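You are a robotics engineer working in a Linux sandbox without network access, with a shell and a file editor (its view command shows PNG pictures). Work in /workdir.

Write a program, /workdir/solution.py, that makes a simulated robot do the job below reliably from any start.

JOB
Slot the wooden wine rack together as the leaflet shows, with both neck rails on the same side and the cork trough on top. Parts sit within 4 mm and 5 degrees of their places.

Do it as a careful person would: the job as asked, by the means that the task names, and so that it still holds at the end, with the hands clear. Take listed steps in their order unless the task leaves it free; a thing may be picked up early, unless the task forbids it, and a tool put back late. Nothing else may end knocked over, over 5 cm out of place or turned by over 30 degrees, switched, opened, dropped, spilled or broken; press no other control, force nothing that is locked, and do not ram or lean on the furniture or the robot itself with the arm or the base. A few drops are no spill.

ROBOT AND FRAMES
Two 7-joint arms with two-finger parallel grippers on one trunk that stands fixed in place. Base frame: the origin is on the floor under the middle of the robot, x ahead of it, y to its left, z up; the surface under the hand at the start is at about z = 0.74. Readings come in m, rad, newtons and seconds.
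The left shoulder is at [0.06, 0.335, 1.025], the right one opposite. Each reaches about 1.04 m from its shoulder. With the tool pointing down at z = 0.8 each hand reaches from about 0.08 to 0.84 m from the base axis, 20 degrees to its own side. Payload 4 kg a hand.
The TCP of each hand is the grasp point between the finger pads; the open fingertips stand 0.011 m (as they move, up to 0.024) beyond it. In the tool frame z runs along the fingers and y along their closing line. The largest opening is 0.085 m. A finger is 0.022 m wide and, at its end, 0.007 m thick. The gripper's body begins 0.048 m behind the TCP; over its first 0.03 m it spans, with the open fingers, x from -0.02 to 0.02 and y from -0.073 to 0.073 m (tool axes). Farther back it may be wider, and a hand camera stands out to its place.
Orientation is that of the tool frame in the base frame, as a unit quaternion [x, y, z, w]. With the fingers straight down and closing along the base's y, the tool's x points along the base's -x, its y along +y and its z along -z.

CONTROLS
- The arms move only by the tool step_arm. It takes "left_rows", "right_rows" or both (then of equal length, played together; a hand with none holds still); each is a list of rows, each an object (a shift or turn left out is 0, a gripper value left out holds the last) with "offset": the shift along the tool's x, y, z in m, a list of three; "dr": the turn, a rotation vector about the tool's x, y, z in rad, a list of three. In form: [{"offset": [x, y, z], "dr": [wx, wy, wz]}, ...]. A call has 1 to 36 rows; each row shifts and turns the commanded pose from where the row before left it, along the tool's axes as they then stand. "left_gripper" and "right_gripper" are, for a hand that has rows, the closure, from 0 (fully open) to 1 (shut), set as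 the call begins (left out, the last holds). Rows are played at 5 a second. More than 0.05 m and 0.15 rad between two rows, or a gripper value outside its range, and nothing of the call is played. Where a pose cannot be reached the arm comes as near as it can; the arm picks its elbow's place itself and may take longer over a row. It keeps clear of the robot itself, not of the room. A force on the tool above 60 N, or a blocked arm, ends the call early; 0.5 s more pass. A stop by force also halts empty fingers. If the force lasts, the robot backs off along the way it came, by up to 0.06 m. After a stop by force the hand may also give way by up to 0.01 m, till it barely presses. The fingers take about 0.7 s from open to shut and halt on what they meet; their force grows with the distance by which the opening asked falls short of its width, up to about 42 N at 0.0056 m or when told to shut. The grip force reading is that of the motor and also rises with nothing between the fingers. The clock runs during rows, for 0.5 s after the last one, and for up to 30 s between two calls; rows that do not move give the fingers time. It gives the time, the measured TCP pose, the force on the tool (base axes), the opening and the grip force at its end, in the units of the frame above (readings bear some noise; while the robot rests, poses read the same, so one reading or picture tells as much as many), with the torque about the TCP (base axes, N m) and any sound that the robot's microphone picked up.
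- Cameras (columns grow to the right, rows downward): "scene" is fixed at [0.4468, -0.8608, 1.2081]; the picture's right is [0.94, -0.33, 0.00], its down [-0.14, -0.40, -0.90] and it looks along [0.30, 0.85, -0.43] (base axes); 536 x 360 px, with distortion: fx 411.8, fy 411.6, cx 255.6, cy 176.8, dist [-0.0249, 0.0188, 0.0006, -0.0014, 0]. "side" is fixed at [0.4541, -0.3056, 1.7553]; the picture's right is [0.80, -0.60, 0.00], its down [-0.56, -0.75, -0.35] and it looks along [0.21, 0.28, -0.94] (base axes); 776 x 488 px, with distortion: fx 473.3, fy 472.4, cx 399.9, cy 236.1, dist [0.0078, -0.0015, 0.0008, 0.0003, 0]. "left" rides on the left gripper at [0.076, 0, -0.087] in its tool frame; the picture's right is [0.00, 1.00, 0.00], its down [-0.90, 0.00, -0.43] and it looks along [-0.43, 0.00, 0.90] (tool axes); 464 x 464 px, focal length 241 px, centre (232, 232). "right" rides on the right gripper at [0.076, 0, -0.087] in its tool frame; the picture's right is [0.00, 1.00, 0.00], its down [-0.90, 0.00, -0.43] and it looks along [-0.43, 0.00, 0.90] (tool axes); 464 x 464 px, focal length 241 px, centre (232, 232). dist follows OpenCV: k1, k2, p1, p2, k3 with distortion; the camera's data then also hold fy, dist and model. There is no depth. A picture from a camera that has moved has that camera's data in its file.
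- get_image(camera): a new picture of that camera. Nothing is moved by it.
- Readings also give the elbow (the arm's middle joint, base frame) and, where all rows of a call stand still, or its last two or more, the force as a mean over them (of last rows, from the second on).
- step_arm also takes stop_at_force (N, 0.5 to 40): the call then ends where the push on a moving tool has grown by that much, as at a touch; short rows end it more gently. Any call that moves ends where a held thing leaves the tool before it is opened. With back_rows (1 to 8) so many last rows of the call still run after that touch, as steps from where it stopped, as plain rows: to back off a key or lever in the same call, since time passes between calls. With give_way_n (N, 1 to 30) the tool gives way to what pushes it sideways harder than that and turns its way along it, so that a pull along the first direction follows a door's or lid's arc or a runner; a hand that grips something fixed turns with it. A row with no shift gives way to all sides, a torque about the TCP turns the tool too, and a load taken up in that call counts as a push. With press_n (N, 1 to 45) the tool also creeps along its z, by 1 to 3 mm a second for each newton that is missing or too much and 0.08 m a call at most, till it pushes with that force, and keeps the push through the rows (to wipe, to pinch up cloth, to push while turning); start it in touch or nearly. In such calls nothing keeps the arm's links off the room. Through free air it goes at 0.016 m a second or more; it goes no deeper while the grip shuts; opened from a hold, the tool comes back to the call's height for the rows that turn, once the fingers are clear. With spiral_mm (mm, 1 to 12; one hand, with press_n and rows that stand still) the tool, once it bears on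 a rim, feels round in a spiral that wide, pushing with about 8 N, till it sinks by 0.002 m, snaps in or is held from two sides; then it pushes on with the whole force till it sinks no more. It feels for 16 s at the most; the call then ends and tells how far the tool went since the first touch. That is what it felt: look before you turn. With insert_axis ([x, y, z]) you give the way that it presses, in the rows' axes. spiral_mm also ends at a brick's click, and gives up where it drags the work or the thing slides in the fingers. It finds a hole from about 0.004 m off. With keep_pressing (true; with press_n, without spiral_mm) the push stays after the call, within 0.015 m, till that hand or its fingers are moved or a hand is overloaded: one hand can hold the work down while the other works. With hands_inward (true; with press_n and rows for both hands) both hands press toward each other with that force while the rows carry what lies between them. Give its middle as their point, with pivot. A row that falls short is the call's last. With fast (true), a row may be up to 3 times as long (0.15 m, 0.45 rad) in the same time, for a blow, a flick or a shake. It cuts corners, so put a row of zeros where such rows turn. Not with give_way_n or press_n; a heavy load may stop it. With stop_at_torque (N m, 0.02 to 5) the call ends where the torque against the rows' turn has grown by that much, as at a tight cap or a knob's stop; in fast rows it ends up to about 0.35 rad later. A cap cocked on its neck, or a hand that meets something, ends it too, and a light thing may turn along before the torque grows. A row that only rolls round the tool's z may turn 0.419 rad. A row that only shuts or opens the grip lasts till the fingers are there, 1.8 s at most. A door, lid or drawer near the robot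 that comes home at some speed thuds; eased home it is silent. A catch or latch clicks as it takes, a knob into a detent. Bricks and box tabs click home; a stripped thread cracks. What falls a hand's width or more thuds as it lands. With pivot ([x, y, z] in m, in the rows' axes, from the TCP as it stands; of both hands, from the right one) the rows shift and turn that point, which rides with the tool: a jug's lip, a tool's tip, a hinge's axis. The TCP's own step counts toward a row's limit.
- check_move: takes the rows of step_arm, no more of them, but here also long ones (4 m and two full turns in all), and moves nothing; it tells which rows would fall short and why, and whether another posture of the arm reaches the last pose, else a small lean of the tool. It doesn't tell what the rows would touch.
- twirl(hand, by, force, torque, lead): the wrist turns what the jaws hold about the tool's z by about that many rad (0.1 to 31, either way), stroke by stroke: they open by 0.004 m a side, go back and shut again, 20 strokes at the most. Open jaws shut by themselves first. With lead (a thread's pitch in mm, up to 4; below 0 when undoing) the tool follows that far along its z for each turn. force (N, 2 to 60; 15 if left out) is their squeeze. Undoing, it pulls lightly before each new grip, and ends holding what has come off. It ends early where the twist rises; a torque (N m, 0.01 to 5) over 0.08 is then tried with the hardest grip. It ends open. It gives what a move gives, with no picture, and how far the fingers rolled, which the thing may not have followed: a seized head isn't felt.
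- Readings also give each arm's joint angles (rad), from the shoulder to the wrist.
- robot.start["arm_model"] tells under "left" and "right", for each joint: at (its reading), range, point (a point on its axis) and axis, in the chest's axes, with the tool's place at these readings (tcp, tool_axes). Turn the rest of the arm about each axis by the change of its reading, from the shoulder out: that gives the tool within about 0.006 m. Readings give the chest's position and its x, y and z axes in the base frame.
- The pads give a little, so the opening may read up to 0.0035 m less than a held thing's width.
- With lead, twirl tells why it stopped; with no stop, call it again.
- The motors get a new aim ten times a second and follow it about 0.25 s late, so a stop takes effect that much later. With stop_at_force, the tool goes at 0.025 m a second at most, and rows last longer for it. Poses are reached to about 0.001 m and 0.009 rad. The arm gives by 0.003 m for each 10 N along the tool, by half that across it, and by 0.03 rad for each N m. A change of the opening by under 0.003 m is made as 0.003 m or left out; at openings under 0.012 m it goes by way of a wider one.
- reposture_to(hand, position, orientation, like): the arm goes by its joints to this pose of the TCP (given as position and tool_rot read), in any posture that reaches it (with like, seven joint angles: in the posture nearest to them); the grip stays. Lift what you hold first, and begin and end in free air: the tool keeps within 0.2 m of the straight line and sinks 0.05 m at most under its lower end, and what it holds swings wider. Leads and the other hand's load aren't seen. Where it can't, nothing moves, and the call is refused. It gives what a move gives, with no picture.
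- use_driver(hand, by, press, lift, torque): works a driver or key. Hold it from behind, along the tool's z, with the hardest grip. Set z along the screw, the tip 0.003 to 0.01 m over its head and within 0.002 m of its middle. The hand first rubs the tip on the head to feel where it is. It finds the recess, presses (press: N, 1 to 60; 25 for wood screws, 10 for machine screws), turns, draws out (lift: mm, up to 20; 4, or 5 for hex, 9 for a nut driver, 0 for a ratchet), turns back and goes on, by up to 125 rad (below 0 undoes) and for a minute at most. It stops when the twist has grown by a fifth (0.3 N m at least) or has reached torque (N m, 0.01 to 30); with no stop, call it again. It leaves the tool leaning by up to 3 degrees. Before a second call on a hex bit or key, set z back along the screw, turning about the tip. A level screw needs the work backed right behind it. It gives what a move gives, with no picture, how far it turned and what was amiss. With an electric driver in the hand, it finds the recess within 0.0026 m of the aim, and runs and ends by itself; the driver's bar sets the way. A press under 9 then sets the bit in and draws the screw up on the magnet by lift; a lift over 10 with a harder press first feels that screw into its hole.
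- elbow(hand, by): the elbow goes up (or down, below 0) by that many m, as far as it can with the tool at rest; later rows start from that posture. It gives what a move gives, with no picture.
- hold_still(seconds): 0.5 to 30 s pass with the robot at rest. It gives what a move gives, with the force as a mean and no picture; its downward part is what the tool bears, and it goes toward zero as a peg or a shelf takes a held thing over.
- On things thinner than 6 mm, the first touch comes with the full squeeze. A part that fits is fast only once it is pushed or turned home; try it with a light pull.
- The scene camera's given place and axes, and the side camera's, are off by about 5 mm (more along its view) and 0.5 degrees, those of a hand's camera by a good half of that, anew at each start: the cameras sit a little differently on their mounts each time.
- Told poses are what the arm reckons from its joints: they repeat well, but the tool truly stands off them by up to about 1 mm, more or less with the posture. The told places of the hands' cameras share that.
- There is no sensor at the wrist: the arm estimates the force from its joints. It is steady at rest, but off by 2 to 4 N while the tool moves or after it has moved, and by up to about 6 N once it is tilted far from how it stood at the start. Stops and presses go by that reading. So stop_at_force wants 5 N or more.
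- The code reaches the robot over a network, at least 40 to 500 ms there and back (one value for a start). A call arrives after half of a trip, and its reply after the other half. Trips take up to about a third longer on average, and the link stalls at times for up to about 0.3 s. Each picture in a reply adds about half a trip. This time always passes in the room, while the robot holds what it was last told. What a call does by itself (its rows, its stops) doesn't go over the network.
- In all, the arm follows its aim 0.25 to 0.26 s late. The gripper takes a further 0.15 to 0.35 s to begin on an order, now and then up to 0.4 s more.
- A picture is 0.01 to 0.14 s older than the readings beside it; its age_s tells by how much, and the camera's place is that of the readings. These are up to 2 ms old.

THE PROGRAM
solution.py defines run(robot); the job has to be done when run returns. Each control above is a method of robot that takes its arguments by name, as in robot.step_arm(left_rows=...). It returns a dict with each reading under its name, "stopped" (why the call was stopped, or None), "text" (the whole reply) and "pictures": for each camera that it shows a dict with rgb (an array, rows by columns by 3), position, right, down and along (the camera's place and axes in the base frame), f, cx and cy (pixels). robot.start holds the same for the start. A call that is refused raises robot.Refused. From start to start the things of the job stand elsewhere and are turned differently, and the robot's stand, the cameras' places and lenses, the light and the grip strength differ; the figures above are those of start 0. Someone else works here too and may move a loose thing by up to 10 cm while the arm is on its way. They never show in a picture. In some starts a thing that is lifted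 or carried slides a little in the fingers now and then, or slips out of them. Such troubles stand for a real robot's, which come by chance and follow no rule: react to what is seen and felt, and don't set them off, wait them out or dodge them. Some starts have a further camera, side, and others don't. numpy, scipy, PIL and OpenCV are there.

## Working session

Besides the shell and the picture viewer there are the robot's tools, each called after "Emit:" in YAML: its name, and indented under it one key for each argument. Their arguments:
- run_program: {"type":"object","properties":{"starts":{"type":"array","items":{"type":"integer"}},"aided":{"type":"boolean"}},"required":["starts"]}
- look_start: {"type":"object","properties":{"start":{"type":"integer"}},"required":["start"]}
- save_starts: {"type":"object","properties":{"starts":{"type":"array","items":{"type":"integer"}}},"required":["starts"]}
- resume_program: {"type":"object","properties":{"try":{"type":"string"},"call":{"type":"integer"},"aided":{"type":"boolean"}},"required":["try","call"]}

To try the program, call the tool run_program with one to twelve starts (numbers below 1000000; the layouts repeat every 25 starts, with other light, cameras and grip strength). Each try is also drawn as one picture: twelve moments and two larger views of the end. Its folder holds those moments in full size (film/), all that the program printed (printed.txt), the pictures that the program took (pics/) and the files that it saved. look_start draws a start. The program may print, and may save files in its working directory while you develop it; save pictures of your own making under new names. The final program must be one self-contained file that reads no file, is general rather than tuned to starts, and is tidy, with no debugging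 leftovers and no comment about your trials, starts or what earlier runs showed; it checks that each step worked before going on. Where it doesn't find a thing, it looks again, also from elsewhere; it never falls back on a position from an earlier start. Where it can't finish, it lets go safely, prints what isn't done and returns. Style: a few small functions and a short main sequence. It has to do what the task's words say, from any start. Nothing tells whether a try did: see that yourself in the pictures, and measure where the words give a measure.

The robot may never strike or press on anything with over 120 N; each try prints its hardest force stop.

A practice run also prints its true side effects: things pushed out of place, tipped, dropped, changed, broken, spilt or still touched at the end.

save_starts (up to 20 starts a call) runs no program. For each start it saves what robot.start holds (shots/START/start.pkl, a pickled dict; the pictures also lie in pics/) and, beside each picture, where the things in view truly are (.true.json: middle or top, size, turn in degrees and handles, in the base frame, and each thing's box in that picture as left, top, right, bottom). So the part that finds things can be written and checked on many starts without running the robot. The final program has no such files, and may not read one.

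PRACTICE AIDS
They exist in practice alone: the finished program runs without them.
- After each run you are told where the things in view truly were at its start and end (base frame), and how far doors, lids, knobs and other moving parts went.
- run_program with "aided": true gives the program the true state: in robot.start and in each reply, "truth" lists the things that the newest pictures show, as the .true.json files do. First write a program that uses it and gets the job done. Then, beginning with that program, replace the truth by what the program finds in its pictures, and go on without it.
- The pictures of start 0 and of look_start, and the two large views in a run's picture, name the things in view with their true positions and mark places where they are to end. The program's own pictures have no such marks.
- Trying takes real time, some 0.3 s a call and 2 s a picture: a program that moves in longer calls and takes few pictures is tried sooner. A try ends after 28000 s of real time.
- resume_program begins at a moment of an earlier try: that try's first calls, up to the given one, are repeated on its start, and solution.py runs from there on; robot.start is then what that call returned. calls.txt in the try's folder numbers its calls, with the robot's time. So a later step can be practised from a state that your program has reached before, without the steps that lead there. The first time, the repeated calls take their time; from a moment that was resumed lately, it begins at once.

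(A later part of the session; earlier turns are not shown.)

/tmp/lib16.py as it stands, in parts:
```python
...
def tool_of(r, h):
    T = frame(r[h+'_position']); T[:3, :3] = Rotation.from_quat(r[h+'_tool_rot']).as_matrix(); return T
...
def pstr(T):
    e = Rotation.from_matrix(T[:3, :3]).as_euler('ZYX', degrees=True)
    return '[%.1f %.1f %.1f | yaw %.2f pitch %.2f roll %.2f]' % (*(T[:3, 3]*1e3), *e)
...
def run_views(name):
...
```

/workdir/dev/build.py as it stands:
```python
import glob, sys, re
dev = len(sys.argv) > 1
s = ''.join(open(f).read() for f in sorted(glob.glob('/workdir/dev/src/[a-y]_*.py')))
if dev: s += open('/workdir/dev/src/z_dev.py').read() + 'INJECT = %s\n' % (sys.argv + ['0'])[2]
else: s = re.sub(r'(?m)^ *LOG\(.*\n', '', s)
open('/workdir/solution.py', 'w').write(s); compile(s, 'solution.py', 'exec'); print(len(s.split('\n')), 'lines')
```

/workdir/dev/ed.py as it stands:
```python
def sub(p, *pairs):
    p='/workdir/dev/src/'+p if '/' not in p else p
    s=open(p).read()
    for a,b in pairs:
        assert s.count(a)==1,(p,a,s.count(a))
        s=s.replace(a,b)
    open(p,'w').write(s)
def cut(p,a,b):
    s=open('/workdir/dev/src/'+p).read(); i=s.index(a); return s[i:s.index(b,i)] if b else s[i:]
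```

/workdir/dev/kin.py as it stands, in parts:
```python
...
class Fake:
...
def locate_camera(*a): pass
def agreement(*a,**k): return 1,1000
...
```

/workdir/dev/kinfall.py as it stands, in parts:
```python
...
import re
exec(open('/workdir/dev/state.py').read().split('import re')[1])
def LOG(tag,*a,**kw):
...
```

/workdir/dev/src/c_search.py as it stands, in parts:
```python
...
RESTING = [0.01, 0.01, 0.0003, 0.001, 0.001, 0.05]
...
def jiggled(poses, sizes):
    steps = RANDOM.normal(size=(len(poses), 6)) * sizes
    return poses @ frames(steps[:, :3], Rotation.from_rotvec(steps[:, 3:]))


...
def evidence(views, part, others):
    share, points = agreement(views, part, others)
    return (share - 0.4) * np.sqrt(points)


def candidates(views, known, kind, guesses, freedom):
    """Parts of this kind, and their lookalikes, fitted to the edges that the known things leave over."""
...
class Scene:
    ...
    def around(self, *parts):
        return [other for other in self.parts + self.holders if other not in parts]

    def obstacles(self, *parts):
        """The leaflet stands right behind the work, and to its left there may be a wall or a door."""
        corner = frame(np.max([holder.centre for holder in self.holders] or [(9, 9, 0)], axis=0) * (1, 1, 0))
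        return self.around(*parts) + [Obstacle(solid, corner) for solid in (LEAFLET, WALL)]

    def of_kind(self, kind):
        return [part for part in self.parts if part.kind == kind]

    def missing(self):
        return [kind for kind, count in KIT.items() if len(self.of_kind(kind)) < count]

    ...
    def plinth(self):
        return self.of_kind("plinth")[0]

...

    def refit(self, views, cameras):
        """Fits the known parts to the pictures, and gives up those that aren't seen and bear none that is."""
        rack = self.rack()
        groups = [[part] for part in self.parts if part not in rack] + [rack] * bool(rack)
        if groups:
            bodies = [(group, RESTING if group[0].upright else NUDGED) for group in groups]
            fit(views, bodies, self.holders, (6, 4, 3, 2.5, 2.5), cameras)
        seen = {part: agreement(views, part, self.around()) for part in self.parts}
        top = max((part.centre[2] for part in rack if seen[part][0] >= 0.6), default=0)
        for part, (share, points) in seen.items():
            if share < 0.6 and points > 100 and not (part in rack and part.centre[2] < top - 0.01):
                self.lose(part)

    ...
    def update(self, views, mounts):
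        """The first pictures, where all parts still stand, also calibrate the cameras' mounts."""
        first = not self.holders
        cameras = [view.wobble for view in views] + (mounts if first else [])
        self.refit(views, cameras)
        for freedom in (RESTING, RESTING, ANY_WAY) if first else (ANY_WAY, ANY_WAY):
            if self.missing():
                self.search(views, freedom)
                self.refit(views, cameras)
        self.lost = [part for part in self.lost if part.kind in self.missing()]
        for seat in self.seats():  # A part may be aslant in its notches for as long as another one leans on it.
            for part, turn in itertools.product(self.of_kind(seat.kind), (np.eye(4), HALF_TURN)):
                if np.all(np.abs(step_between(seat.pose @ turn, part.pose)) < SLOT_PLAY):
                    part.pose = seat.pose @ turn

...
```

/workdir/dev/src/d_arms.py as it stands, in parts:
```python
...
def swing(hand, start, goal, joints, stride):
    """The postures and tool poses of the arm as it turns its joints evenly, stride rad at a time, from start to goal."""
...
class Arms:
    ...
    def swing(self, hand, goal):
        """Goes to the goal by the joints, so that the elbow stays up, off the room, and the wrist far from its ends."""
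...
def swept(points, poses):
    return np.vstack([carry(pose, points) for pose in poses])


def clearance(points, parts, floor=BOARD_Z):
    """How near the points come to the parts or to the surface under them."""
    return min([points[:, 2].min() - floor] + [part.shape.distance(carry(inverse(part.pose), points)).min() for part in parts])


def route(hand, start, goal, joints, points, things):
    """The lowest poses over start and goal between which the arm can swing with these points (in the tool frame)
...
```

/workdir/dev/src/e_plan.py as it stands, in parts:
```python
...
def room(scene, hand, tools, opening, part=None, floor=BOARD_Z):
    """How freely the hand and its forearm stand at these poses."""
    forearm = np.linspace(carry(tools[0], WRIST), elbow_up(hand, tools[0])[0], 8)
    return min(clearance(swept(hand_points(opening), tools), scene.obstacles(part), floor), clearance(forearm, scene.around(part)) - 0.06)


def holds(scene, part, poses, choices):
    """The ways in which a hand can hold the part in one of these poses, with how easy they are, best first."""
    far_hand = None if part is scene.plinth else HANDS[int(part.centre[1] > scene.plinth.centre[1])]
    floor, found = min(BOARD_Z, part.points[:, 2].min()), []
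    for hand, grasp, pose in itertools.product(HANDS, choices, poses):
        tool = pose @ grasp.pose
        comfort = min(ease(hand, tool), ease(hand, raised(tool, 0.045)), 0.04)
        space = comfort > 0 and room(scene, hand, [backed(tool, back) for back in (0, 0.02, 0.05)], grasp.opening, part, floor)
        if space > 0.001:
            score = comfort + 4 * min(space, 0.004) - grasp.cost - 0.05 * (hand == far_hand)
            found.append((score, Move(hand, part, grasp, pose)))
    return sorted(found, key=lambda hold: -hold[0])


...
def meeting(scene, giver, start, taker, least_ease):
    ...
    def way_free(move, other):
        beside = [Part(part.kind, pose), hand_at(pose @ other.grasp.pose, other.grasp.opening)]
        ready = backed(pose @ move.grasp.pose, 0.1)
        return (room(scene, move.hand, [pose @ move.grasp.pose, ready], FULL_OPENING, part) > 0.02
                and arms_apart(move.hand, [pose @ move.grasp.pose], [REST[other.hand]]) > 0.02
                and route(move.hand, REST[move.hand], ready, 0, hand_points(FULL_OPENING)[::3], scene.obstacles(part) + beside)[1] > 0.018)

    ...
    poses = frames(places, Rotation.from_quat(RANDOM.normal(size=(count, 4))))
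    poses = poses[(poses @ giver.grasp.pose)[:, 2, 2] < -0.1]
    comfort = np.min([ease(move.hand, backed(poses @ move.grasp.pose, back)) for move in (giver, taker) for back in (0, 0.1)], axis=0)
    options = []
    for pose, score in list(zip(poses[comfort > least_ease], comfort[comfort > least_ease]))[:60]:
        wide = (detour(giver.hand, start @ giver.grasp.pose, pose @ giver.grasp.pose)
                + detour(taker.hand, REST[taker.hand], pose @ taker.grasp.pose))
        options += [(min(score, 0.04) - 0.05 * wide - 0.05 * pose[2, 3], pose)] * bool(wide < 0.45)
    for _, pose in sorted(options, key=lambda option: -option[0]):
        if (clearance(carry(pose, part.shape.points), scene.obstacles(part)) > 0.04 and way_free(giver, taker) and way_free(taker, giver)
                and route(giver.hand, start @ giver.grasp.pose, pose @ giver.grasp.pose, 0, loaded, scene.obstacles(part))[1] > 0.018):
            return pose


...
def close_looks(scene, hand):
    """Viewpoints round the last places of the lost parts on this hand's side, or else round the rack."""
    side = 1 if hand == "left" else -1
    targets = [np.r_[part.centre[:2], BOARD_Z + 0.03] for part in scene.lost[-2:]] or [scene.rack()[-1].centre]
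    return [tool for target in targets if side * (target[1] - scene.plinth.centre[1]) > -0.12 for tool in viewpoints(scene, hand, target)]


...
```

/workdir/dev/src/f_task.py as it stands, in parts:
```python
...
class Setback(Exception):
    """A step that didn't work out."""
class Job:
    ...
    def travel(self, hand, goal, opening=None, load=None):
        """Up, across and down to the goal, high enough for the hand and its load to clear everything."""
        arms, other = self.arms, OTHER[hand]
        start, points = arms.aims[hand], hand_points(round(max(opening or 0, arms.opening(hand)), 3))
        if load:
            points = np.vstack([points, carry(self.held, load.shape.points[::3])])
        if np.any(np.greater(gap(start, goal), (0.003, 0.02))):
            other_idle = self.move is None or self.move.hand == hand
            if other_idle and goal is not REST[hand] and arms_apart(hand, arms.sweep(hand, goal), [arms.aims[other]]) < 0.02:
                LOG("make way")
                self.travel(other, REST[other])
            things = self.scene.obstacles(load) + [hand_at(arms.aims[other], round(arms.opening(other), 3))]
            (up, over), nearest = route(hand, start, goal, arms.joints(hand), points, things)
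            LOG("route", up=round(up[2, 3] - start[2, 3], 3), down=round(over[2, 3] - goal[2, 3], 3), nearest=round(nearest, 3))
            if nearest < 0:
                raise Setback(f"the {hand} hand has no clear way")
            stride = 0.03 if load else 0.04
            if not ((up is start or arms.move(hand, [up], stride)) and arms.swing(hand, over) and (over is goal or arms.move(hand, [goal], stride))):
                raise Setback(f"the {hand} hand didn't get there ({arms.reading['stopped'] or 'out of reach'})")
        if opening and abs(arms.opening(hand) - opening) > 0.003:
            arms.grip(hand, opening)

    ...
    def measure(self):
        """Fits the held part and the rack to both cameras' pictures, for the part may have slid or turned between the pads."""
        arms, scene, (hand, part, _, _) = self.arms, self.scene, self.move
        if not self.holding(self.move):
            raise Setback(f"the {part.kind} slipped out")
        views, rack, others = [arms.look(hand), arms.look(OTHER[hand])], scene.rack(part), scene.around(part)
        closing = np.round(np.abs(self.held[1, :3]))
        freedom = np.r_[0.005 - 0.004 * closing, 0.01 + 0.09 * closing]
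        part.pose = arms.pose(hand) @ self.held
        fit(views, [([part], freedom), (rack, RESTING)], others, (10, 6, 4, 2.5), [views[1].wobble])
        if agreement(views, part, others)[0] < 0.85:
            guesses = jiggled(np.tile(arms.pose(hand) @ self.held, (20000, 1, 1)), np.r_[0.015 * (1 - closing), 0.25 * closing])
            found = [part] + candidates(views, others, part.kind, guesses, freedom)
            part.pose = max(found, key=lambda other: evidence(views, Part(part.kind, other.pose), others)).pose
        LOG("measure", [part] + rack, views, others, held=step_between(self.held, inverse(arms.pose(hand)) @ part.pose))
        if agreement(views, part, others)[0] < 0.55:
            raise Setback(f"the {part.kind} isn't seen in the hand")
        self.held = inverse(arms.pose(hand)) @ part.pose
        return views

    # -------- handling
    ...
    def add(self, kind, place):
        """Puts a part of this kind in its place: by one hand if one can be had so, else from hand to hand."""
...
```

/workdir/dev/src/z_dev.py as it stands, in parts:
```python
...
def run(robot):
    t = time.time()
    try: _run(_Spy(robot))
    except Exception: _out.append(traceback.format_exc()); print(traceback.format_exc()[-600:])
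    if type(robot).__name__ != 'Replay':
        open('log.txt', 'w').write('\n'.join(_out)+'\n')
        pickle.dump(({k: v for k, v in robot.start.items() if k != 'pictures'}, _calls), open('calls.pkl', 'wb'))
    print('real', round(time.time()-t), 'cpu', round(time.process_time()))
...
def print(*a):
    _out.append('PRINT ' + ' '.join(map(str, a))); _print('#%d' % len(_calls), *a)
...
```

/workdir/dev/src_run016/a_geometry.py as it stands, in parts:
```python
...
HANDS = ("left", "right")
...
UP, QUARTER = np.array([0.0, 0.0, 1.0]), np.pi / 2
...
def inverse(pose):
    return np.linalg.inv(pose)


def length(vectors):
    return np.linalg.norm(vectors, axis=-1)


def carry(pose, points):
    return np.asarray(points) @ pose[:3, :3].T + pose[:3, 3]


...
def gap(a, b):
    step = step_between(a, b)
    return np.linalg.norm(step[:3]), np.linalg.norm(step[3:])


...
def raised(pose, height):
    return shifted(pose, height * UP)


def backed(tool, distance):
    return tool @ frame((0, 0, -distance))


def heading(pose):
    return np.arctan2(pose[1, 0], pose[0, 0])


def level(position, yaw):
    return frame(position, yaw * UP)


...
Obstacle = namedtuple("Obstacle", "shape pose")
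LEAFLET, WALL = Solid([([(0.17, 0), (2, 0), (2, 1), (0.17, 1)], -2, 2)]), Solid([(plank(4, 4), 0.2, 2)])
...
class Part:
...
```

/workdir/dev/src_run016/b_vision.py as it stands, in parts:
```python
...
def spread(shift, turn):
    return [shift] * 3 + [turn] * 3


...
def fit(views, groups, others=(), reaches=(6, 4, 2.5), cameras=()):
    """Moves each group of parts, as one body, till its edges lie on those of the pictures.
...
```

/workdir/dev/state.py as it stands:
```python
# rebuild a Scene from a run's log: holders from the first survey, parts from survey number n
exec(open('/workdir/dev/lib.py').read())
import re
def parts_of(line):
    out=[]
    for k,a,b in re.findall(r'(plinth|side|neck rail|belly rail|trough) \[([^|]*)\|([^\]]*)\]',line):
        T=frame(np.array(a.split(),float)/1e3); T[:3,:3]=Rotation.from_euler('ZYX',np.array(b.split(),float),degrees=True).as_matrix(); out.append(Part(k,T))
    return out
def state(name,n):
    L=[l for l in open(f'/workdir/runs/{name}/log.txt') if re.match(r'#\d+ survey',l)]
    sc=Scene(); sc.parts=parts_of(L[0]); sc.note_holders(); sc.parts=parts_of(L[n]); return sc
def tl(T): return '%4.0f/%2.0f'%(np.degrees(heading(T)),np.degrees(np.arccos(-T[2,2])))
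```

```bash
cd /workdir; rm -rf dev/src_run019; cp -r dev/src dev/src_run019; cat > /tmp/e1.py <<'E'
exec(open('/workdir/dev/ed.py').read())
sub('e_plan.py',
('''        space = comfort > 0 and room(scene, hand, [backed(tool, back) for back in (0, 0.02, 0.05)], grasp.opening, part, floor)
        if space > 0.001:
''','''        space = comfort > 0 and room(scene, hand, [backed(tool, back) for back in (0, 0.02, 0.05)], grasp.opening, part, floor)
        if space > 0.001 and room(scene, hand, [raised(backed(tool, 0.07), up) for up in (0, 0.04, 0.09)], grasp.opening, part) > 0.006:
'''),
('''    for _, pose in sorted(options, key=lambda option: -option[0]):
        if (clearance(carry(pose, part.shape.points), scene.obstacles(part)) > 0.04 and way_free(giver, taker) and way_free(taker, giver)
                and route(giver.hand, start @ giver.grasp.pose, pose @ giver.grasp.pose, 0, loaded, scene.obstacles(part))[1] > 0.018):
            return pose
''','''    options = [option for option in options if clearance(carry(option[1], part.shape.points), scene.obstacles(part)) > 0.04]
    for _, pose in sorted(options, key=lambda option: -option[0])[:15]:
        if (way_free(giver, taker) and way_free(taker, giver)
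                and route(giver.hand, start @ giver.grasp.pose, pose @ giver.grasp.pose, 0, loaded, scene.obstacles(part))[1] > 0.018):
            return pose
'''),
('''or [scene.rack()[-1].centre]
''','''or [scene.rack()[-1].centre + 0.05 * UP]
'''))
sub('f_task.py',
('''            guesses = jiggled(np.tile(arms.pose(hand) @ self.held, (20000, 1, 1)), np.r_[0.015 * (1 - closing), 0.25 * closing])
''','''            guesses = jiggled(np.tile(arms.pose(hand), (30000, 1, 1)), [0.012, 0, 0.012, 0, 0.5, 0]) @ self.held
'''),
('''        self.held = inverse(arms.pose(hand)) @ part.pose
        return views
''','''        before, self.held = self.held, inverse(arms.pose(hand)) @ part.pose
        if gap(before, self.held)[1] > 0.4:
            raise Setback(f"the {part.kind} has turned in the hand")
        return views
'''))
sub('c_search.py',
('''        """The leaflet stands right behind the work, and to its left there may be a wall or a door."""
''','''        """The leaflet stands right behind the work, and to its left there may be a wall or a door.
        What went missing along with the plinth may still stand about there."""
'''),
('''        return self.around(*parts) + [Obstacle(solid, corner) for solid in (LEAFLET, WALL)]
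''','''        return self.around(*parts) + [Obstacle(solid, corner) for solid in (LEAFLET, WALL)] + self.lost * (not self.rack())
'''),
('''    def refit(self, views, cameras):
''','''    def follow_rack(self, views):
        """Where the rack isn't seen in its place, looks round there for its newest part, and takes the others along."""
        rack, others = self.rack(), self.around(*self.rack())
        if len(rack) > 1 and max(agreement(views, part, self.around())[0] for part in rack) < 0.7:
            guesses = jiggled(np.tile(rack[0].pose, (50000, 1, 1)), [0.05, 0.05, 0, 0, 0, 0.3]) @ inverse(rack[0].pose) @ rack[-1].pose
            shoves = [found.pose @ inverse(rack[-1].pose) for found in candidates(views, others, rack[-1].kind, guesses, RESTING)]
            racks = [[Part(part.kind, shove @ part.pose) for part in rack] for shove in [np.eye(4)] + shoves]
            for part, moved in zip(rack, max(racks, key=lambda parts: sum(evidence(views, part, parts + others) for part in parts))):
                part.pose = moved.pose

    def refit(self, views, cameras):
'''),
('''        self.refit(views, cameras)
        for freedom in''','''        self.follow_rack(views)
        self.refit(views, cameras)
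        for freedom in'''))
E
python3 /tmp/e1.py; cat dev/replay.py; grep -n "^#7[36]. survey\|^#795 survey" runs/019_start135/log.txt | cut -c1-700; ls runs/019_start135; cat runs/019_start135/printed.txt | tail -30 | cut -c1-250
```

```text
exec(open('/workdir/dev/lib.py').read())
class Stop(BaseException): pass
class Replay:
    class Refused(Exception): pass
    def __init__(self, name):
        self.start, self.calls = load_run(name); self.i = 0
    def __getattr__(self, name):
        def call(**kw):
            if self.i >= len(self.calls): raise Stop('end')
            n, k, r = self.calls[self.i]; self.i += 1
            if n != name or (n == 'get_image' and k != kw): raise Stop(f'diverged at {self.i}: {name} vs {n}')
            if 'refused' in r: raise self.Refused(r['refused'])
            return r
        return call
def replay(name, hook=None, current=False, until=10**9):
    d = (glob.glob(f'/workdir/runs/{name}') or sorted(glob.glob(f'/workdir/runs/{name}*')))[0]
    src = ''.join(open(f).read() for f in sorted(glob.glob('/workdir/dev/src/*.py'))) if current else open(d+'/solution.py').read()
    G = {}; exec(compile(src, 'sol', 'exec'), G); log = G['LOG']
    def LOG(tag, parts=(), views=(), others=(), **kw):
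        log(tag, parts, views, others, **kw)
        if hook: hook(tag, len(G['_calls']), parts, views, others)
        if len(G['_calls']) >= until: raise Stop('until')
    G['LOG'] = LOG
    J = G['Job']; init = J.__init__
    def keep(self, *a): G['job'] = self; init(self, *a)
    J.__init__ = keep
    try: G['run'](Replay(name))
    except Stop as e: print('stop:', e)
    return G
820:#734 survey plinth [677.6 -147.5 767.9|59.9 0.3 0.0] 0.86(2598) belly rail [635.0 -220.9 791.3|-30.1 0.0 -0.3] 0.88(1638) neck rail [720.4 -73.9 790.5|-30.1 0.0 -0.3] 0.94(2248) side [591.4 -96.9 852.9|59.9 0.3 0.0] 0.76(1713) side [764.3 -197.3 852.9|59.9 0.3 0.0] 0.86(1334) belly rail [635.3 -220.4 915.3|-30.1 0.0 -0.3] 0.76(1481) neck rail [720.7 -73.3 914.5|-30.1 0.0 -0.3] 0.68(1963) side [764.7 -196.8 976.9|59.9 0.3 0.0] 0.90(1865) trough [698.5 -323.6 778.4|157.2 -0.0 -0.1] 0.82(2689) missing=['side']
822:#736 survey plinth [677.3 -147.4 767.9|59.9 0.2 0.0] 0.91(208)/0.85(244) belly rail [634.8 -220.9 791.2|-30.1 0.0 -0.2] 0.94(35)/0.92(271) neck rail [719.9 -73.7 790.6|-30.1 0.0 -0.2] 0.94(265)/0.91(252) side [590.9 -97.0 853.0|59.9 0.2 0.0] 0.88(161)/0.87(264) side [764.0 -197.2 852.9|59.9 0.2 0.0] 0.94(32)/0.68(167) belly rail [635.0 -220.5 915.2|-30.1 0.0 -0.2] 0.00(0)/0.81(366) neck rail [720.2 -73.4 914.6|-30.1 0.0 -0.2] 0.76(93)/0.71(134) side [764.3 -196.8 976.9|59.9 0.2 0.0] 0.00(0)/0.81(265) trough [698.6 -323.7 778.5|157.2 -0.0 -0.1] 0.00(0)/0.85(546) missing=['side']
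856:#768 survey trough [689.5 -332.8 783.4|164.6 -4.5 -11.9] 0.92(591) missing=['plinth', 'side', 'neck rail', 'belly rail']
884:#795 survey trough [689.2 -333.1 778.8|163.7 -0.3 -1.8] 0.75(3229) missing=['plinth', 'side', 'neck rail', 'belly rail']
calls.pkl
calls.txt
film
film.png
log.txt
pics
printed.txt
solution.py
#66 Setback: injected drop of the neck rail from 101 mm
#201 Setback: the left hand didn't get there (stopped in row 4 (left hand): the held thing left the tool; the commanded pose is now the measured one)
#233 Setback: the left hand didn't get there (stopped in row 4 (left hand): the held thing left the tool; the commanded pose is now the measured one)
#352 Setback: injected drop of the side from 106 mm
#491 Setback: the right hand didn't get there (stopped in row 5 (right hand): the held thing left the tool; the commanded pose is now the measured one)
#626 Setback: injected drop of the trough from -521 mm
#677 Setback: the left hand didn't get there (stopped in row 6 (left hand): the arm was blocked (hand on something outside); the commanded pose is now the measured one)
#700 Setback: the left hand didn't get there (out of reach)
#734 Setback: no side is in sight and in reach
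#795 Setback: the parts aren't found
#876 Setback: the parts aren't found
#955 Setback: the parts aren't found
#955 Not in place: neck rail, belly rail, side, side, neck rail, belly rail, side, side, trough
#955 real 3912 cpu 1900
```

```bash
cd /workdir; cat >> dev/state.py <<'E'
def calibrated(name):
    """views of a run with mounts fitted on its first survey, and the surveys' call numbers"""
    N=[int(l.split()[0][1:]) for l in open(f'/workdir/runs/{name}/log.txt') if re.match(r'#\d+ survey',l)]
    V,mounts=run_views(name); first=[v for n,v in V.items() if n<=N[0]]; sc=state(name,0)
    for h in HANDS:
        own=[v for v in first if v.hand==h]; locate_camera(own,tool_of(own[-1].reading,h))
    fit(first,[([p],spread(0.0003,0.002)) for p in sc.parts],sc.holders,(6,4,3,2.5),[v.wobble for v in first]+list(mounts.values()))
    return V,mounts,N
E
cat > /tmp/t3.py <<'E'
exec(open('/workdir/dev/state.py').read())
name='019_start135'; V,mounts,N=calibrated(name)
def show(sc): print('   ',[(p.kind[:4],np.round(p.centre*1e3).astype(int).tolist(),round(np.degrees(heading(p.pose)))) for p in sc.rack()[:1]],len(sc.rack()),sc.missing(),'%.0fs'%(time.time()-t),flush=True)
for k in (768,795):
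    sc=state(name,N.index(736)); views=[v for n,v in V.items() if N[N.index(k)-1]<n<=k][-10:]; t=time.time()
    sc.follow_rack(views); sc.refit(views,[v.wobble for v in views]); show(sc)
rng=np.random.default_rng(1)
for k in (613,674,225):
  for i in range(2):
    sc=state(name,N.index(k)); views=[v for n,v in V.items() if N[N.index(k)-1]<n<=k][-8:]; t=time.time(); show(sc)
    a=rng.uniform(0,6.3); S=sc.plinth.pose@level((0.09*np.cos(a),0.09*np.sin(a),0),rng.normal(0,.25))@inverse(sc.plinth.pose)
    for p in sc.rack(): p.pose=S@p.pose
    sc.follow_rack(views); sc.refit(views,[v.wobble for v in views]); show(sc)
E
timeout 550 python3 /tmp/t3.py
```

```text
    [('plin', [677, -147, 768], 60)] 2 ['side', 'neck rail', 'belly rail', 'trough'] 10s
    [('plin', [599, -111, 767], 88)] 4 ['side', 'neck rail', 'belly rail', 'trough'] 15s
    [('plin', [677, -149, 767], 60)] 9 [] 0s
    [] 0 ['plinth', 'side', 'neck rail', 'belly rail'] 6s
    [('plin', [677, -149, 767], 60)] 9 [] 0s
    [('plin', [676, -150, 768], 60)] 9 [] 6s
    [('plin', [678, -148, 767], 60)] 9 [] 0s
    [('plin', [678, -148, 767], 60)] 9 [] 7s
    [('plin', [678, -148, 767], 60)] 9 [] 0s
    [('plin', [678, -148, 767], 60)] 9 [] 7s
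    [('plin', [678, -149, 767], 60)] 5 [] 0s
    [('plin', [678, -149, 768], 60)] 5 [] 9s
    [('plin', [678, -149, 767], 60)] 5 [] 0s
    [('plin', [678, -149, 768], 60)] 5 [] 9s
```

```bash
cd /workdir; cat > /tmp/e2.py <<'E'
exec(open('/workdir/dev/ed.py').read())
sub('c_search.py',
('What went missing along with the plinth may still stand about there.','What went missing from the rack may still stand about there.'),
('''        return self.around(*parts) + [Obstacle(solid, corner) for solid in (LEAFLET, WALL)] + self.lost * (not self.rack())
''','''        unseen = [part for part in self.lost if all(length((part.centre - plinth.centre)[:2]) < 0.11 for plinth in self.of_kind("plinth"))]
        return self.around(*parts) + unseen + [Obstacle(solid, corner) for solid in (LEAFLET, WALL)]
'''))
E
python3 /tmp/e2.py; (python3 dev/kin.py 0 1 2 3 4 5 6 7 8 9 10 11 12 > /tmp/k1.txt 2>&1 &) ; (python3 dev/kin.py 13 14 15 16 17 18 19 20 21 22 23 24 > /tmp/k2.txt 2>&1 &); sleep 570; cat /tmp/k1.txt /tmp/k2.txt | cut -c1-200
```

```text
0 The rack is together.
   calls 217 near=0.018 stretch=0.011 arms=0.059 L=[0.29, 0.33, 0.29, 0.29, 0.29, 0.29, 0.29, 0.29, 0.33] mw=1 52s
1 The rack is together.
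   calls 212 near=0.018 stretch=0.009 arms=0.06 L=[0.29, 0.33, 0.29, 0.29, 0.29, 0.29, 0.29, 0.29, 0.4] mw=1 53s
2 The rack is together.
   calls 217 near=0.018 stretch=0.008 arms=0.049 L=[0.29, 0.33, 0.29, 0.29, 0.29, 0.29, 0.29, 0.29, 0.39] mw=1 54s
3 The rack is together.
   calls 220 near=0.018 stretch=0.018 arms=0.059 L=[0.29, 0.33, 0.29, 0.29, 0.29, 0.29, 0.29, 0.29, 0.33] mw=1 58s
4 The rack is together.
   calls 219 near=0.018 stretch=0.012 arms=0.04 L=[0.29, 0.29, 0.29, 0.29, 0.29, 0.29, 0.29, 0.29, 0.29] mw=2 51s
5 The rack is together.
   calls 216 near=0.017 stretch=0.021 arms=0.058 L=[0.29, 0.33, 0.29, 0.29, 0.29, 0.29, 0.29, 0.29, 0.29] mw=1 58s
6 The rack is together.
   calls 212 near=-0.003 stretch=0.014 arms=0.057 L=[0.29, 0.33, 0.29, 0.29, 0.29, 0.29, 0.29, 0.29, 0.4] mw=1 54s
7 The rack is together.
   calls 213 near=0.012 stretch=0.014 arms=0.062 mw=3 L=[0.29, 0.29, 0.29, 0.29, 0.29, 0.29, 0.29, 0.29, 0.29] 53s
8 The rack is together.
   calls 213 near=0.014 stretch=0.008 arms=0.045 L=[0.29, 0.33, 0.29, 0.29, 0.29, 0.29, 0.29, 0.29, 0.38] mw=1 56s
9 The rack is together.
   calls 219 near=0.011 stretch=0.001 arms=0.062 L=[0.29, 0.29, 0.29, 0.29, 0.29, 0.29, 0.29, 0.29, 0.29] mw=2 55s
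13 The rack is together.
   calls 216 near=-0.0 stretch=0.024 arms=0.059 L=[0.29, 0.33, 0.29, 0.29, 0.29, 0.29, 0.29, 0.29, 0.33] mw=1 52s
14 The rack is together.
   calls 211 near=0.019 stretch=0.018 arms=0.062 L=[0.29, 0.33, 0.29, 0.29, 0.29, 0.29, 0.29, 0.29, 0.42] mw=1 52s
15 The rack is together.
   calls 218 near=0.018 stretch=0.019 arms=0.058 L=[0.29, 0.33, 0.29, 0.29, 0.29, 0.29, 0.29, 0.29, 0.29] mw=1 55s
16 The rack is together.
   calls 216 near=0.019 stretch=0.02 arms=0.067 L=[0.29, 0.33, 0.29, 0.29, 0.29, 0.29, 0.29, 0.29, 0.4] mw=1 57s
17 The rack is together.
   calls 214 near=0.018 stretch=0.004 arms=0.036 L=[0.29, 0.33, 0.29, 0.29, 0.29, 0.29, 0.29, 0.29, 0.39] mw=1 52s
18 The rack is together.
   calls 217 near=0.019 stretch=0.0 arms=0.058 L=[0.29, 0.33, 0.29, 0.29, 0.29, 0.29, 0.29, 0.29, 0.29] mw=1 55s
19 The rack is together.
   calls 219 near=0.019 stretch=0.029 arms=0.058 L=[0.29, 0.33, 0.29, 0.29, 0.29, 0.29, 0.29, 0.29, 0.29] mw=1 54s
20 The rack is together.
   calls 220 near=0.019 stretch=0.018 arms=0.035 L=[0.29, 0.33, 0.29, 0.29, 0.29, 0.29, 0.29, 0.29, 0.29] mw=1 56s
21 The rack is together.
   calls 215 near=0.004 stretch=0.001 arms=0.043 mw=3 L=[0.29, 0.29, 0.29, 0.29, 0.29, 0.29, 0.29, 0.29, 0.29] 50s
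22 The rack is together.
   calls 214 near=0.018 stretch=0.012 arms=0.043 L=[0.29, 0.33, 0.29, 0.29, 0.29, 0.29, 0.29, 0.29, 0.29] mw=1 50s
```

```bash
cd /workdir; cat > /tmp/t4.py <<'E'
exec(open('/workdir/dev/kin.py').read().split("if __name__")[0])
import traceback
_route=route
def route(hand,start,goal,joints,points,things):
    over,near=_route(hand,start,goal,joints,points,things)
    if near<0.016:
        across=swept(points,swing(hand,*over,joints,0.05)[1]); g=[clearance(across,[t],0) for t in things]; k=int(np.argmin(g))
        print('  ',[f.name for f in traceback.extract_stack()[-4:-1]],hand,round(near,3),getattr(things[k],'kind',None) or ('LEAF' if things[k].shape is LEAFLET else 'WALL' if things[k].shape is WALL else 'hand'),pstr(start),'->',pstr(goal),flush=True)
    return over,near
for ST in map(int,sys.argv[1:]):
    S=dict(near=9,stretch=9,j=np.zeros(7),ey=0,rep=0); f=Fake(ST); print(ST); run(f)
E
sleep 100; tail -n 6 /tmp/k1.txt /tmp/k2.txt | cut -c1-100; (python3 /tmp/t4.py 6 7 8 > /tmp/o1.txt &); python3 /tmp/t4.py 13 21 9 >/tmp/o2.txt; sleep 10; cat /tmp/o1.txt /tmp/o2.txt | cut -c1-250
```

```text
==> /tmp/k1.txt <==
9 The rack is together.
   calls 219 near=0.011 stretch=0.001 arms=0.062 L=[0.29, 0.29, 0.29, 0.29, 0.29, 0.29, 0.29, 0.29, 
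10 The rack is together.
   calls 216 near=0.014 stretch=0.018 arms=0.062 mw=3 L=[0.29, 0.29, 0.29, 0.29, 0.29, 0.29, 0.29, 0
11 The rack is together.
   calls 214 near=0.018 stretch=0.015 arms=0.035 L=[0.29, 0.33, 0.29, 0.29, 0.29, 0.29, 0.29, 0.29, 

==> /tmp/k2.txt <==
22 The rack is together.
   calls 214 near=0.018 stretch=0.012 arms=0.043 L=[0.29, 0.33, 0.29, 0.29, 0.29, 0.29, 0.29, 0.29, 
23 The rack is together.
   calls 214 near=0.011 stretch=0.007 arms=0.032 L=[0.29, 0.33, 0.29, 0.29, 0.29, 0.29, 0.29, 0.29, 
24 The rack is together.
   calls 214 near=0.019 stretch=0.011 arms=0.068 L=[0.29, 0.33, 0.29, 0.29, 0.29, 0.29, 0.29, 0.29, 
6
The rack is together.
7
   ['add', 'insert', 'travel'] right 0.012 LEAF [678.6 -411.0 843.9 | yaw 0.00 pitch -25.00 roll 180.00] -> [760.9 -192.8 1059.9 | yaw 60.00 pitch -25.00 roll 180.00]
The rack is together.
8
   ['add', 'insert', 'travel'] right 0.014 LEAF [689.3 -252.0 847.7 | yaw 1.00 pitch -30.00 roll 180.00] -> [765.2 -35.9 1063.7 | yaw 60.00 pitch -30.00 roll 180.00]
   ['add', 'survey', 'travel'] right -0.005 side [582.4 47.5 1075.1 | yaw 60.00 pitch -20.00 roll 180.00] -> [716.2 -286.3 935.3 | yaw -89.00 pitch -9.00 roll 180.00]
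The rack is together.
13
   ['add', 'survey', 'travel'] right -0.0 side [600.4 -35.5 1075.1 | yaw 60.00 pitch -20.00 roll 180.00] -> [738.0 -358.9 924.2 | yaw -71.56 pitch -12.74 roll 180.00]
The rack is together.
21
The rack is together.
9
   ['add', 'insert', 'travel'] right 0.011 LEAF [674.6 -364.0 843.9 | yaw 0.00 pitch -25.00 roll 180.00] -> [757.4 -145.8 1059.9 | yaw 60.00 pitch -25.00 roll 180.00]
The rack is together.
```

```bash
cd /workdir; python3 - <<'E'
exec(open('/workdir/dev/ed.py').read())
sub('f_task.py',('if nearest < 0:','if nearest < 0.004:'))
E
python3 dev/build.py; python3 - <<'E'
import re,ast,collections
s=open('/workdir/solution.py').read(); t=ast.parse(s)
names=collections.Counter(re.findall(r'[A-Za-z_]\w*',s))
defs=set()
for n in ast.walk(t):
    if isinstance(n,(ast.FunctionDef,ast.ClassDef)): defs.add(n.name)
    if isinstance(n,ast.Name) and isinstance(n.ctx,ast.Store): defs.add(n.id)
    if isinstance(n,ast.Attribute) and isinstance(n.ctx,ast.Store): defs.add(n.attr)
print('once',[d for d in defs if names[d]<2])
for f in ast.walk(t):
    if isinstance(f,ast.FunctionDef):
        st={n.id for n in ast.walk(f) if isinstance(n,ast.Name) and isinstance(n.ctx,ast.Store)}|{a.arg for a in f.args.args}
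        ld={n.id for n in ast.walk(f) if isinstance(n,ast.Name) and isinstance(n.ctx,ast.Load)}
        if st-ld-{'_','self'}: print(f.name,st-ld-{'_'})
L=s.split('\n'); print(max(map(len,L)),sum(len(l)>130 for l in L),sum(len(l)>120 for l in L))
print(sorted([(f.end_lineno-f.lineno+1,f.name) for f in ast.walk(t) if isinstance(f,ast.FunctionDef)])[-10:])
E
(python3 dev/kinfall.py 011_start7:1 011_start7:3 013_start18:1 013_start18:4 013_start20:1 013_start20:7 > /tmp/k1.txt 2>&1 &) ; (python3 dev/kinfall.py 015_start48:1 017_start122:3 017_start122:4 017_start122:5 017_start122:8 017_start119:3 > /tmp/k2.txt 2>&1 &); sleep 520; cat /tmp/k1.txt /tmp/k2.txt | cut -c1-200
```

```text
1367 lines
once []
149 22 57
[(19, 'survey'), (19, 'travel'), (20, 'likely_poses'), (20, 'measure'), (20, 'run'), (23, 'set_plinth'), (24, 'candidates'), (28, 'fit'), (30, 'insert'), (30, 'meeting')]
011_start7:1 ['belly rail'] [] relay ['l', 'r', 'l'] 27s The rack is together.
   calls 231 near=0.013 stretch=0.016 j=[1.22, 1.11, 0.0, 2.11, 1.24, 1.76, 2.43] ey=0.326 rep=118 arms=0.01 x=0.762 43s
011_start7:3 ['belly rail', 'neck rail'] [] relay ['l', 'r', 'l'] 10s relay ['l', 'r', 'l'] 18s The rack is together.
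   calls 204 near=0.013 stretch=0.013 j=[1.09, 1.16, 0.0, 2.05, 1.22, 1.61, 2.37] ey=0.326 rep=110 arms=-0.015 x=0.764 34s
013_start18:1 ['neck rail'] [] relay ['l', 'r', 'l'] 334s The rack is together.
   calls 243 near=0.013 stretch=0.018 j=[1.23, 1.1, 0.0, 2.08, 1.41, 1.7, 2.27] ey=0.342 rep=118 arms=-0.003 x=0.768 362s
013_start18:4 ['side', 'side'] [] relay ['r', 'l', 'r'] 9s relay ['r', 'l', 'r'] 43s The rack is together.
   calls 190 near=0.018 stretch=0.026 j=[1.14, 0.95, 0.0, 2.23, 2.71, 1.89, 2.66] ey=0.331 rep=109 arms=0.015 x=0.762 53s
015_start48:1 ['neck rail'] [] relay ['l', 'r', 'l'] 39s The rack is together.
   calls 251 near=0.013 stretch=0.008 j=[0.84, 1.04, 0.0, 2.11, 1.23, 1.65, 2.54] ey=0.387 rep=120 arms=0.002 x=0.765 61s
017_start122:3 ['belly rail', 'side', 'trough', 'belly rail'] [] relay ['r', 'l', 'r'] 4s relay ['l', 'r', 'l'] 19s The rack is together.
   calls 227 near=0.018 stretch=0.012 j=[0.86, 1.02, 0.0, 2.08, 1.28, 1.61, 2.3] ey=0.341 rep=112 arms=-0.015 x=0.782 32s
017_start122:4 ['belly rail', 'side', 'trough', 'belly rail'] [] Setback: a belly rail was in the way
Setback: a side was in the way
relay ['l', 'r', 'l'] 29s The rack is together.
   calls 283 near=0.018 stretch=0.012 j=[1.13, 1.24, 0.0, 2.11, 1.23, 1.61, 2.3] ey=0.345 rep=148 arms=-0.015 x=0.783 42s
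017_start122:5 ['belly rail', 'trough', 'belly rail', 'side'] [] Setback: a belly rail was in the way
relay ['r', 'l'] 23s Setback: a side was in the way
relay ['l', 'r', 'l'] 49s The rack is together.
   calls 298 near=0.018 stretch=0.012 j=[1.13, 1.2, 0.0, 2.15, 1.34, 1.74, 2.41] ey=0.35 rep=155 arms=-0.015 x=0.824 67s
017_start122:8 ['belly rail', 'trough', 'side'] [] relay ['r', 'l'] 25s Setback: a side was in the way
relay ['l', 'r', 'l'] 54s The rack is together.
   calls 273 near=0.019 stretch=0.022 j=[1.14, 1.08, 0.0, 2.12, 1.25, 1.68, 2.31] ey=0.337 rep=138 arms=-0.015 x=0.781 73s
017_start119:3 ['side', 'trough'] [] relay ['r', 'l', 'r'] 8s relay ['r', 'l', 'r'] 22s The rack is together.
   calls 150 near=-0.006 stretch=0.014 j=[0.99, 0.89, 0.0, 1.93, 1.0, 1.68, 2.28] ey=0.337 rep=90 arms=-0.018 x=0.725 28s
```

```bash
cd /workdir; cat /tmp/k1.txt | cut -c1-200; pgrep -af kinfall; grep -n "nearest < " dev/src/f_task.py
```

```text
011_start7:1 ['belly rail'] [] relay ['l', 'r', 'l'] 27s The rack is together.
   calls 231 near=0.013 stretch=0.016 j=[1.22, 1.11, 0.0, 2.11, 1.24, 1.76, 2.43] ey=0.326 rep=118 arms=0.01 x=0.762 43s
011_start7:3 ['belly rail', 'neck rail'] [] relay ['l', 'r', 'l'] 10s relay ['l', 'r', 'l'] 18s The rack is together.
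   calls 204 near=0.013 stretch=0.013 j=[1.09, 1.16, 0.0, 2.05, 1.22, 1.61, 2.37] ey=0.326 rep=110 arms=-0.015 x=0.764 34s
013_start18:1 ['neck rail'] [] relay ['l', 'r', 'l'] 334s The rack is together.
   calls 243 near=0.013 stretch=0.018 j=[1.23, 1.1, 0.0, 2.08, 1.41, 1.7, 2.27] ey=0.342 rep=118 arms=-0.003 x=0.768 362s
013_start18:4 ['side', 'side'] [] relay ['r', 'l', 'r'] 9s relay ['r', 'l', 'r'] 43s The rack is together.
   calls 190 near=0.018 stretch=0.026 j=[1.14, 0.95, 0.0, 2.23, 2.71, 1.89, 2.66] ey=0.331 rep=109 arms=0.015 x=0.762 53s
013_start20:1 ['neck rail'] [] relay ['l', 'r', 'l'] 23s The rack is together.
   calls 243 near=0.018 stretch=0.028 j=[0.77, 1.08, 0.0, 2.19, 1.32, 1.67, 2.4] ey=0.349 rep=123 arms=-0.026 x=0.751 43s
013_start20:7 ['side', 'side'] [] relay ['r', 'l', 'r'] 4s The rack is together.
   calls 136 near=0.019 stretch=0.026 j=[0.73, 1.12, 0.0, 2.18, 0.94, 1.78, 2.2] ey=0.35 rep=83 arms=-0.004 x=0.748 20s
30:            if nearest < 0.004:
```

```bash
cd /workdir; awk 'length>125 && !/^ *LOG\(/ {print FILENAME":"FNR": "$0}' dev/src/[a-f]_*.py | sed 's#dev/src/##'
```

```text
b_vision.py:70:     """Shifts a camera's mount to where its pictures, the last taken at this tool pose, show the bright flanks of the open pads."""
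b_vision.py:128:         matches = [(view, part, body, match_edges(view, part, everything, reach)) for view in views for part, body, _ in members]
c_search.py:19:     free, bare = (cv2.resize(cv2.erode(view.sees(far, things).reshape(grid.shape[:2]).astype(np.float32), None), field.shape[::-1])
c_search.py:93:     return other.shape.holds(carry(inverse(other.pose) @ part.pose, part.shape.points - 0.003 * part.shape.outward)).sum() > 5
c_search.py:166:         unseen = [part for part in self.lost if all(length((part.centre - plinth.centre)[:2]) < 0.11 for plinth in self.of_kind("plinth"))]
c_search.py:199:             guesses = jiggled(np.tile(rack[0].pose, (50000, 1, 1)), [0.05, 0.05, 0, 0, 0, 0.3]) @ inverse(rack[0].pose) @ rack[-1].pose
c_search.py:200:             shoves = [found.pose @ inverse(rack[-1].pose) for found in candidates(views, others, rack[-1].kind, guesses, RESTING)]
c_search.py:202:             for part, moved in zip(rack, max(racks, key=lambda parts: sum(evidence(views, part, parts + others) for part in parts))):
c_search.py:226:             rests = clearance(part.points, self.around()) < 0.008 and not any(overlap(part, other) for other in self.around())
c_search.py:252:                 self.holders.append(Part(kind, level((*part.centre[:2], BOARD_Z + SHAPES[kind].high[2]), heading(part.pose))))
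d_arms.py:30:     """Below 0 where the arm is stretched or folded up, or its wrist overbent or wound up; small where the wrist is straight."""
d_arms.py:40:     """The joint angles for a tool pose, with the elbow up and the wrist flipped whichever way is nearer to the given ones."""
d_arms.py:44:     angles = (Rotation.from_euler("ZY", (swing, fore)).inv() * Rotation.from_matrix((tool @ HALF_TURN)[:3, :3])).as_euler("ZYZ")
d_arms.py:59:     return postures, frames(SHOULDERS[hand] + upper.apply(UPPER_ARM * UP) + fore.apply(FOREARM * UP) - tool.apply(WRIST), tool) @ HALF_TURN
d_arms.py:163:     return min([points[:, 2].min() - floor] + [part.shape.distance(carry(inverse(part.pose), points)).min() for part in parts])
e_plan.py:10:     "left": [((0.60, 0.15, 1.10), 0, 25), ((0.69, 0.08, 0.96), -30, 38), ((0.65, 0.22, 0.96), 35, 18), ((0.60, 0.24, 0.98), -10, 32)],
e_plan.py:11:     "right": [((0.60, -0.30, 1.10), 0, 25), ((0.66, -0.36, 0.98), -45, 25), ((0.66, -0.26, 0.98), 60, 45), ((0.62, -0.22, 0.98), 10, 33)],
e_plan.py:62:     return min(clearance(swept(hand_points(opening), tools), scene.obstacles(part), floor), clearance(forearm, scene.around(part)) - 0.06)
e_plan.py:72:         space = comfort > 0 and room(scene, hand, [backed(tool, back) for back in (0, 0.02, 0.05)], grasp.opening, part, floor)
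e_plan.py:73:         if space > 0.001 and room(scene, hand, [raised(backed(tool, 0.07), up) for up in (0, 0.04, 0.09)], grasp.opening, part) > 0.006:
e_plan.py:83:     stages = [{(move.hand, id(move.grasp)): score for score, move in holds(scene, part, [pose], choices)} for pose in (part.pose, *via)]
e_plan.py:103:                 and route(move.hand, REST[move.hand], ready, 0, hand_points(FULL_OPENING)[::3], scene.obstacles(part) + beside)[1] > 0.018)
e_plan.py:115:     comfort = np.min([ease(move.hand, backed(poses @ move.grasp.pose, back)) for move in (giver, taker) for back in (0, 0.1)], axis=0)
e_plan.py:124:                 and route(giver.hand, start @ giver.grasp.pose, pose @ giver.grasp.pose, 0, loaded, scene.obstacles(part))[1] > 0.018):
e_plan.py:129:     """Moves that take a fallen part from hand to hand until it is held as for putting it in; an empty list if none are found."""
e_plan.py:151:     spots = [holder.pose @ frame((0, y, part.shape.high[2] - holder.shape.high[2])) for holder in scene.holders for y in (-0.024, 0.024)]
e_plan.py:152:     spots = [spot for spot in spots if part.shape.high[1] < THICK and clearance(carry(spot, part.shape.points), others, 0) > 0.021]
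e_plan.py:157:     """Moves that bring a part of this kind to the goal, or else take a fallen part out of the way. What lies on the rack goes first."""
e_plan.py:160:     blocking = [part for part in loose if clearance(part.points, [Part(kind, raised(goal, z)) for z in (0, 0.04)], 0) < 0.002]
e_plan.py:173:     """A tool pose from which to put the held part down: standing beside a holder, else as it was found, else just near there."""
e_plan.py:189:         if ease(hand, tool) > 0.015 and arms_apart(hand, [tool], busy) > 0.04 and room(scene, hand, [tool], FULL_OPENING) > 0.03:
e_plan.py:214:     return [tool for target in targets if side * (target[1] - scene.plinth.centre[1]) > -0.12 for tool in viewpoints(scene, hand, target)]
e_plan.py:220:     return [tool_pose(np.maximum(position + RANDOM.uniform(-0.015, 0.015, 3), (-1, -1, clear)), yaw + RANDOM.uniform(-6, 6), tilt)
e_plan.py:228:     nearest = [min((holder.centre for holder in scene.holders if holder.kind == kind), key=lambda at: abs(at[1] - plinth.centre[1]))
f_task.py:33:             if not ((up is start or arms.move(hand, [up], stride)) and arms.swing(hand, over) and (over is goal or arms.move(hand, [goal], stride))):
f_task.py:73:         """Fits the held part and the rack to both cameras' pictures, for the part may have slid or turned between the pads."""
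f_task.py:139:         self.arms.move(self.move.hand, [raised(goal, height) @ inverse(self.held) for height in heights], stride, force=force)
f_task.py:175:         """Takes the held part to the rack, watched by the other hand, lowers it into its notches and checks that it sits there."""
f_task.py:181:             self.travel(OTHER[hand], lookout(scene, OTHER[hand], goal, arms.sweep(hand, hover) + [goal @ grasp.pose]), FULL_OPENING)
```

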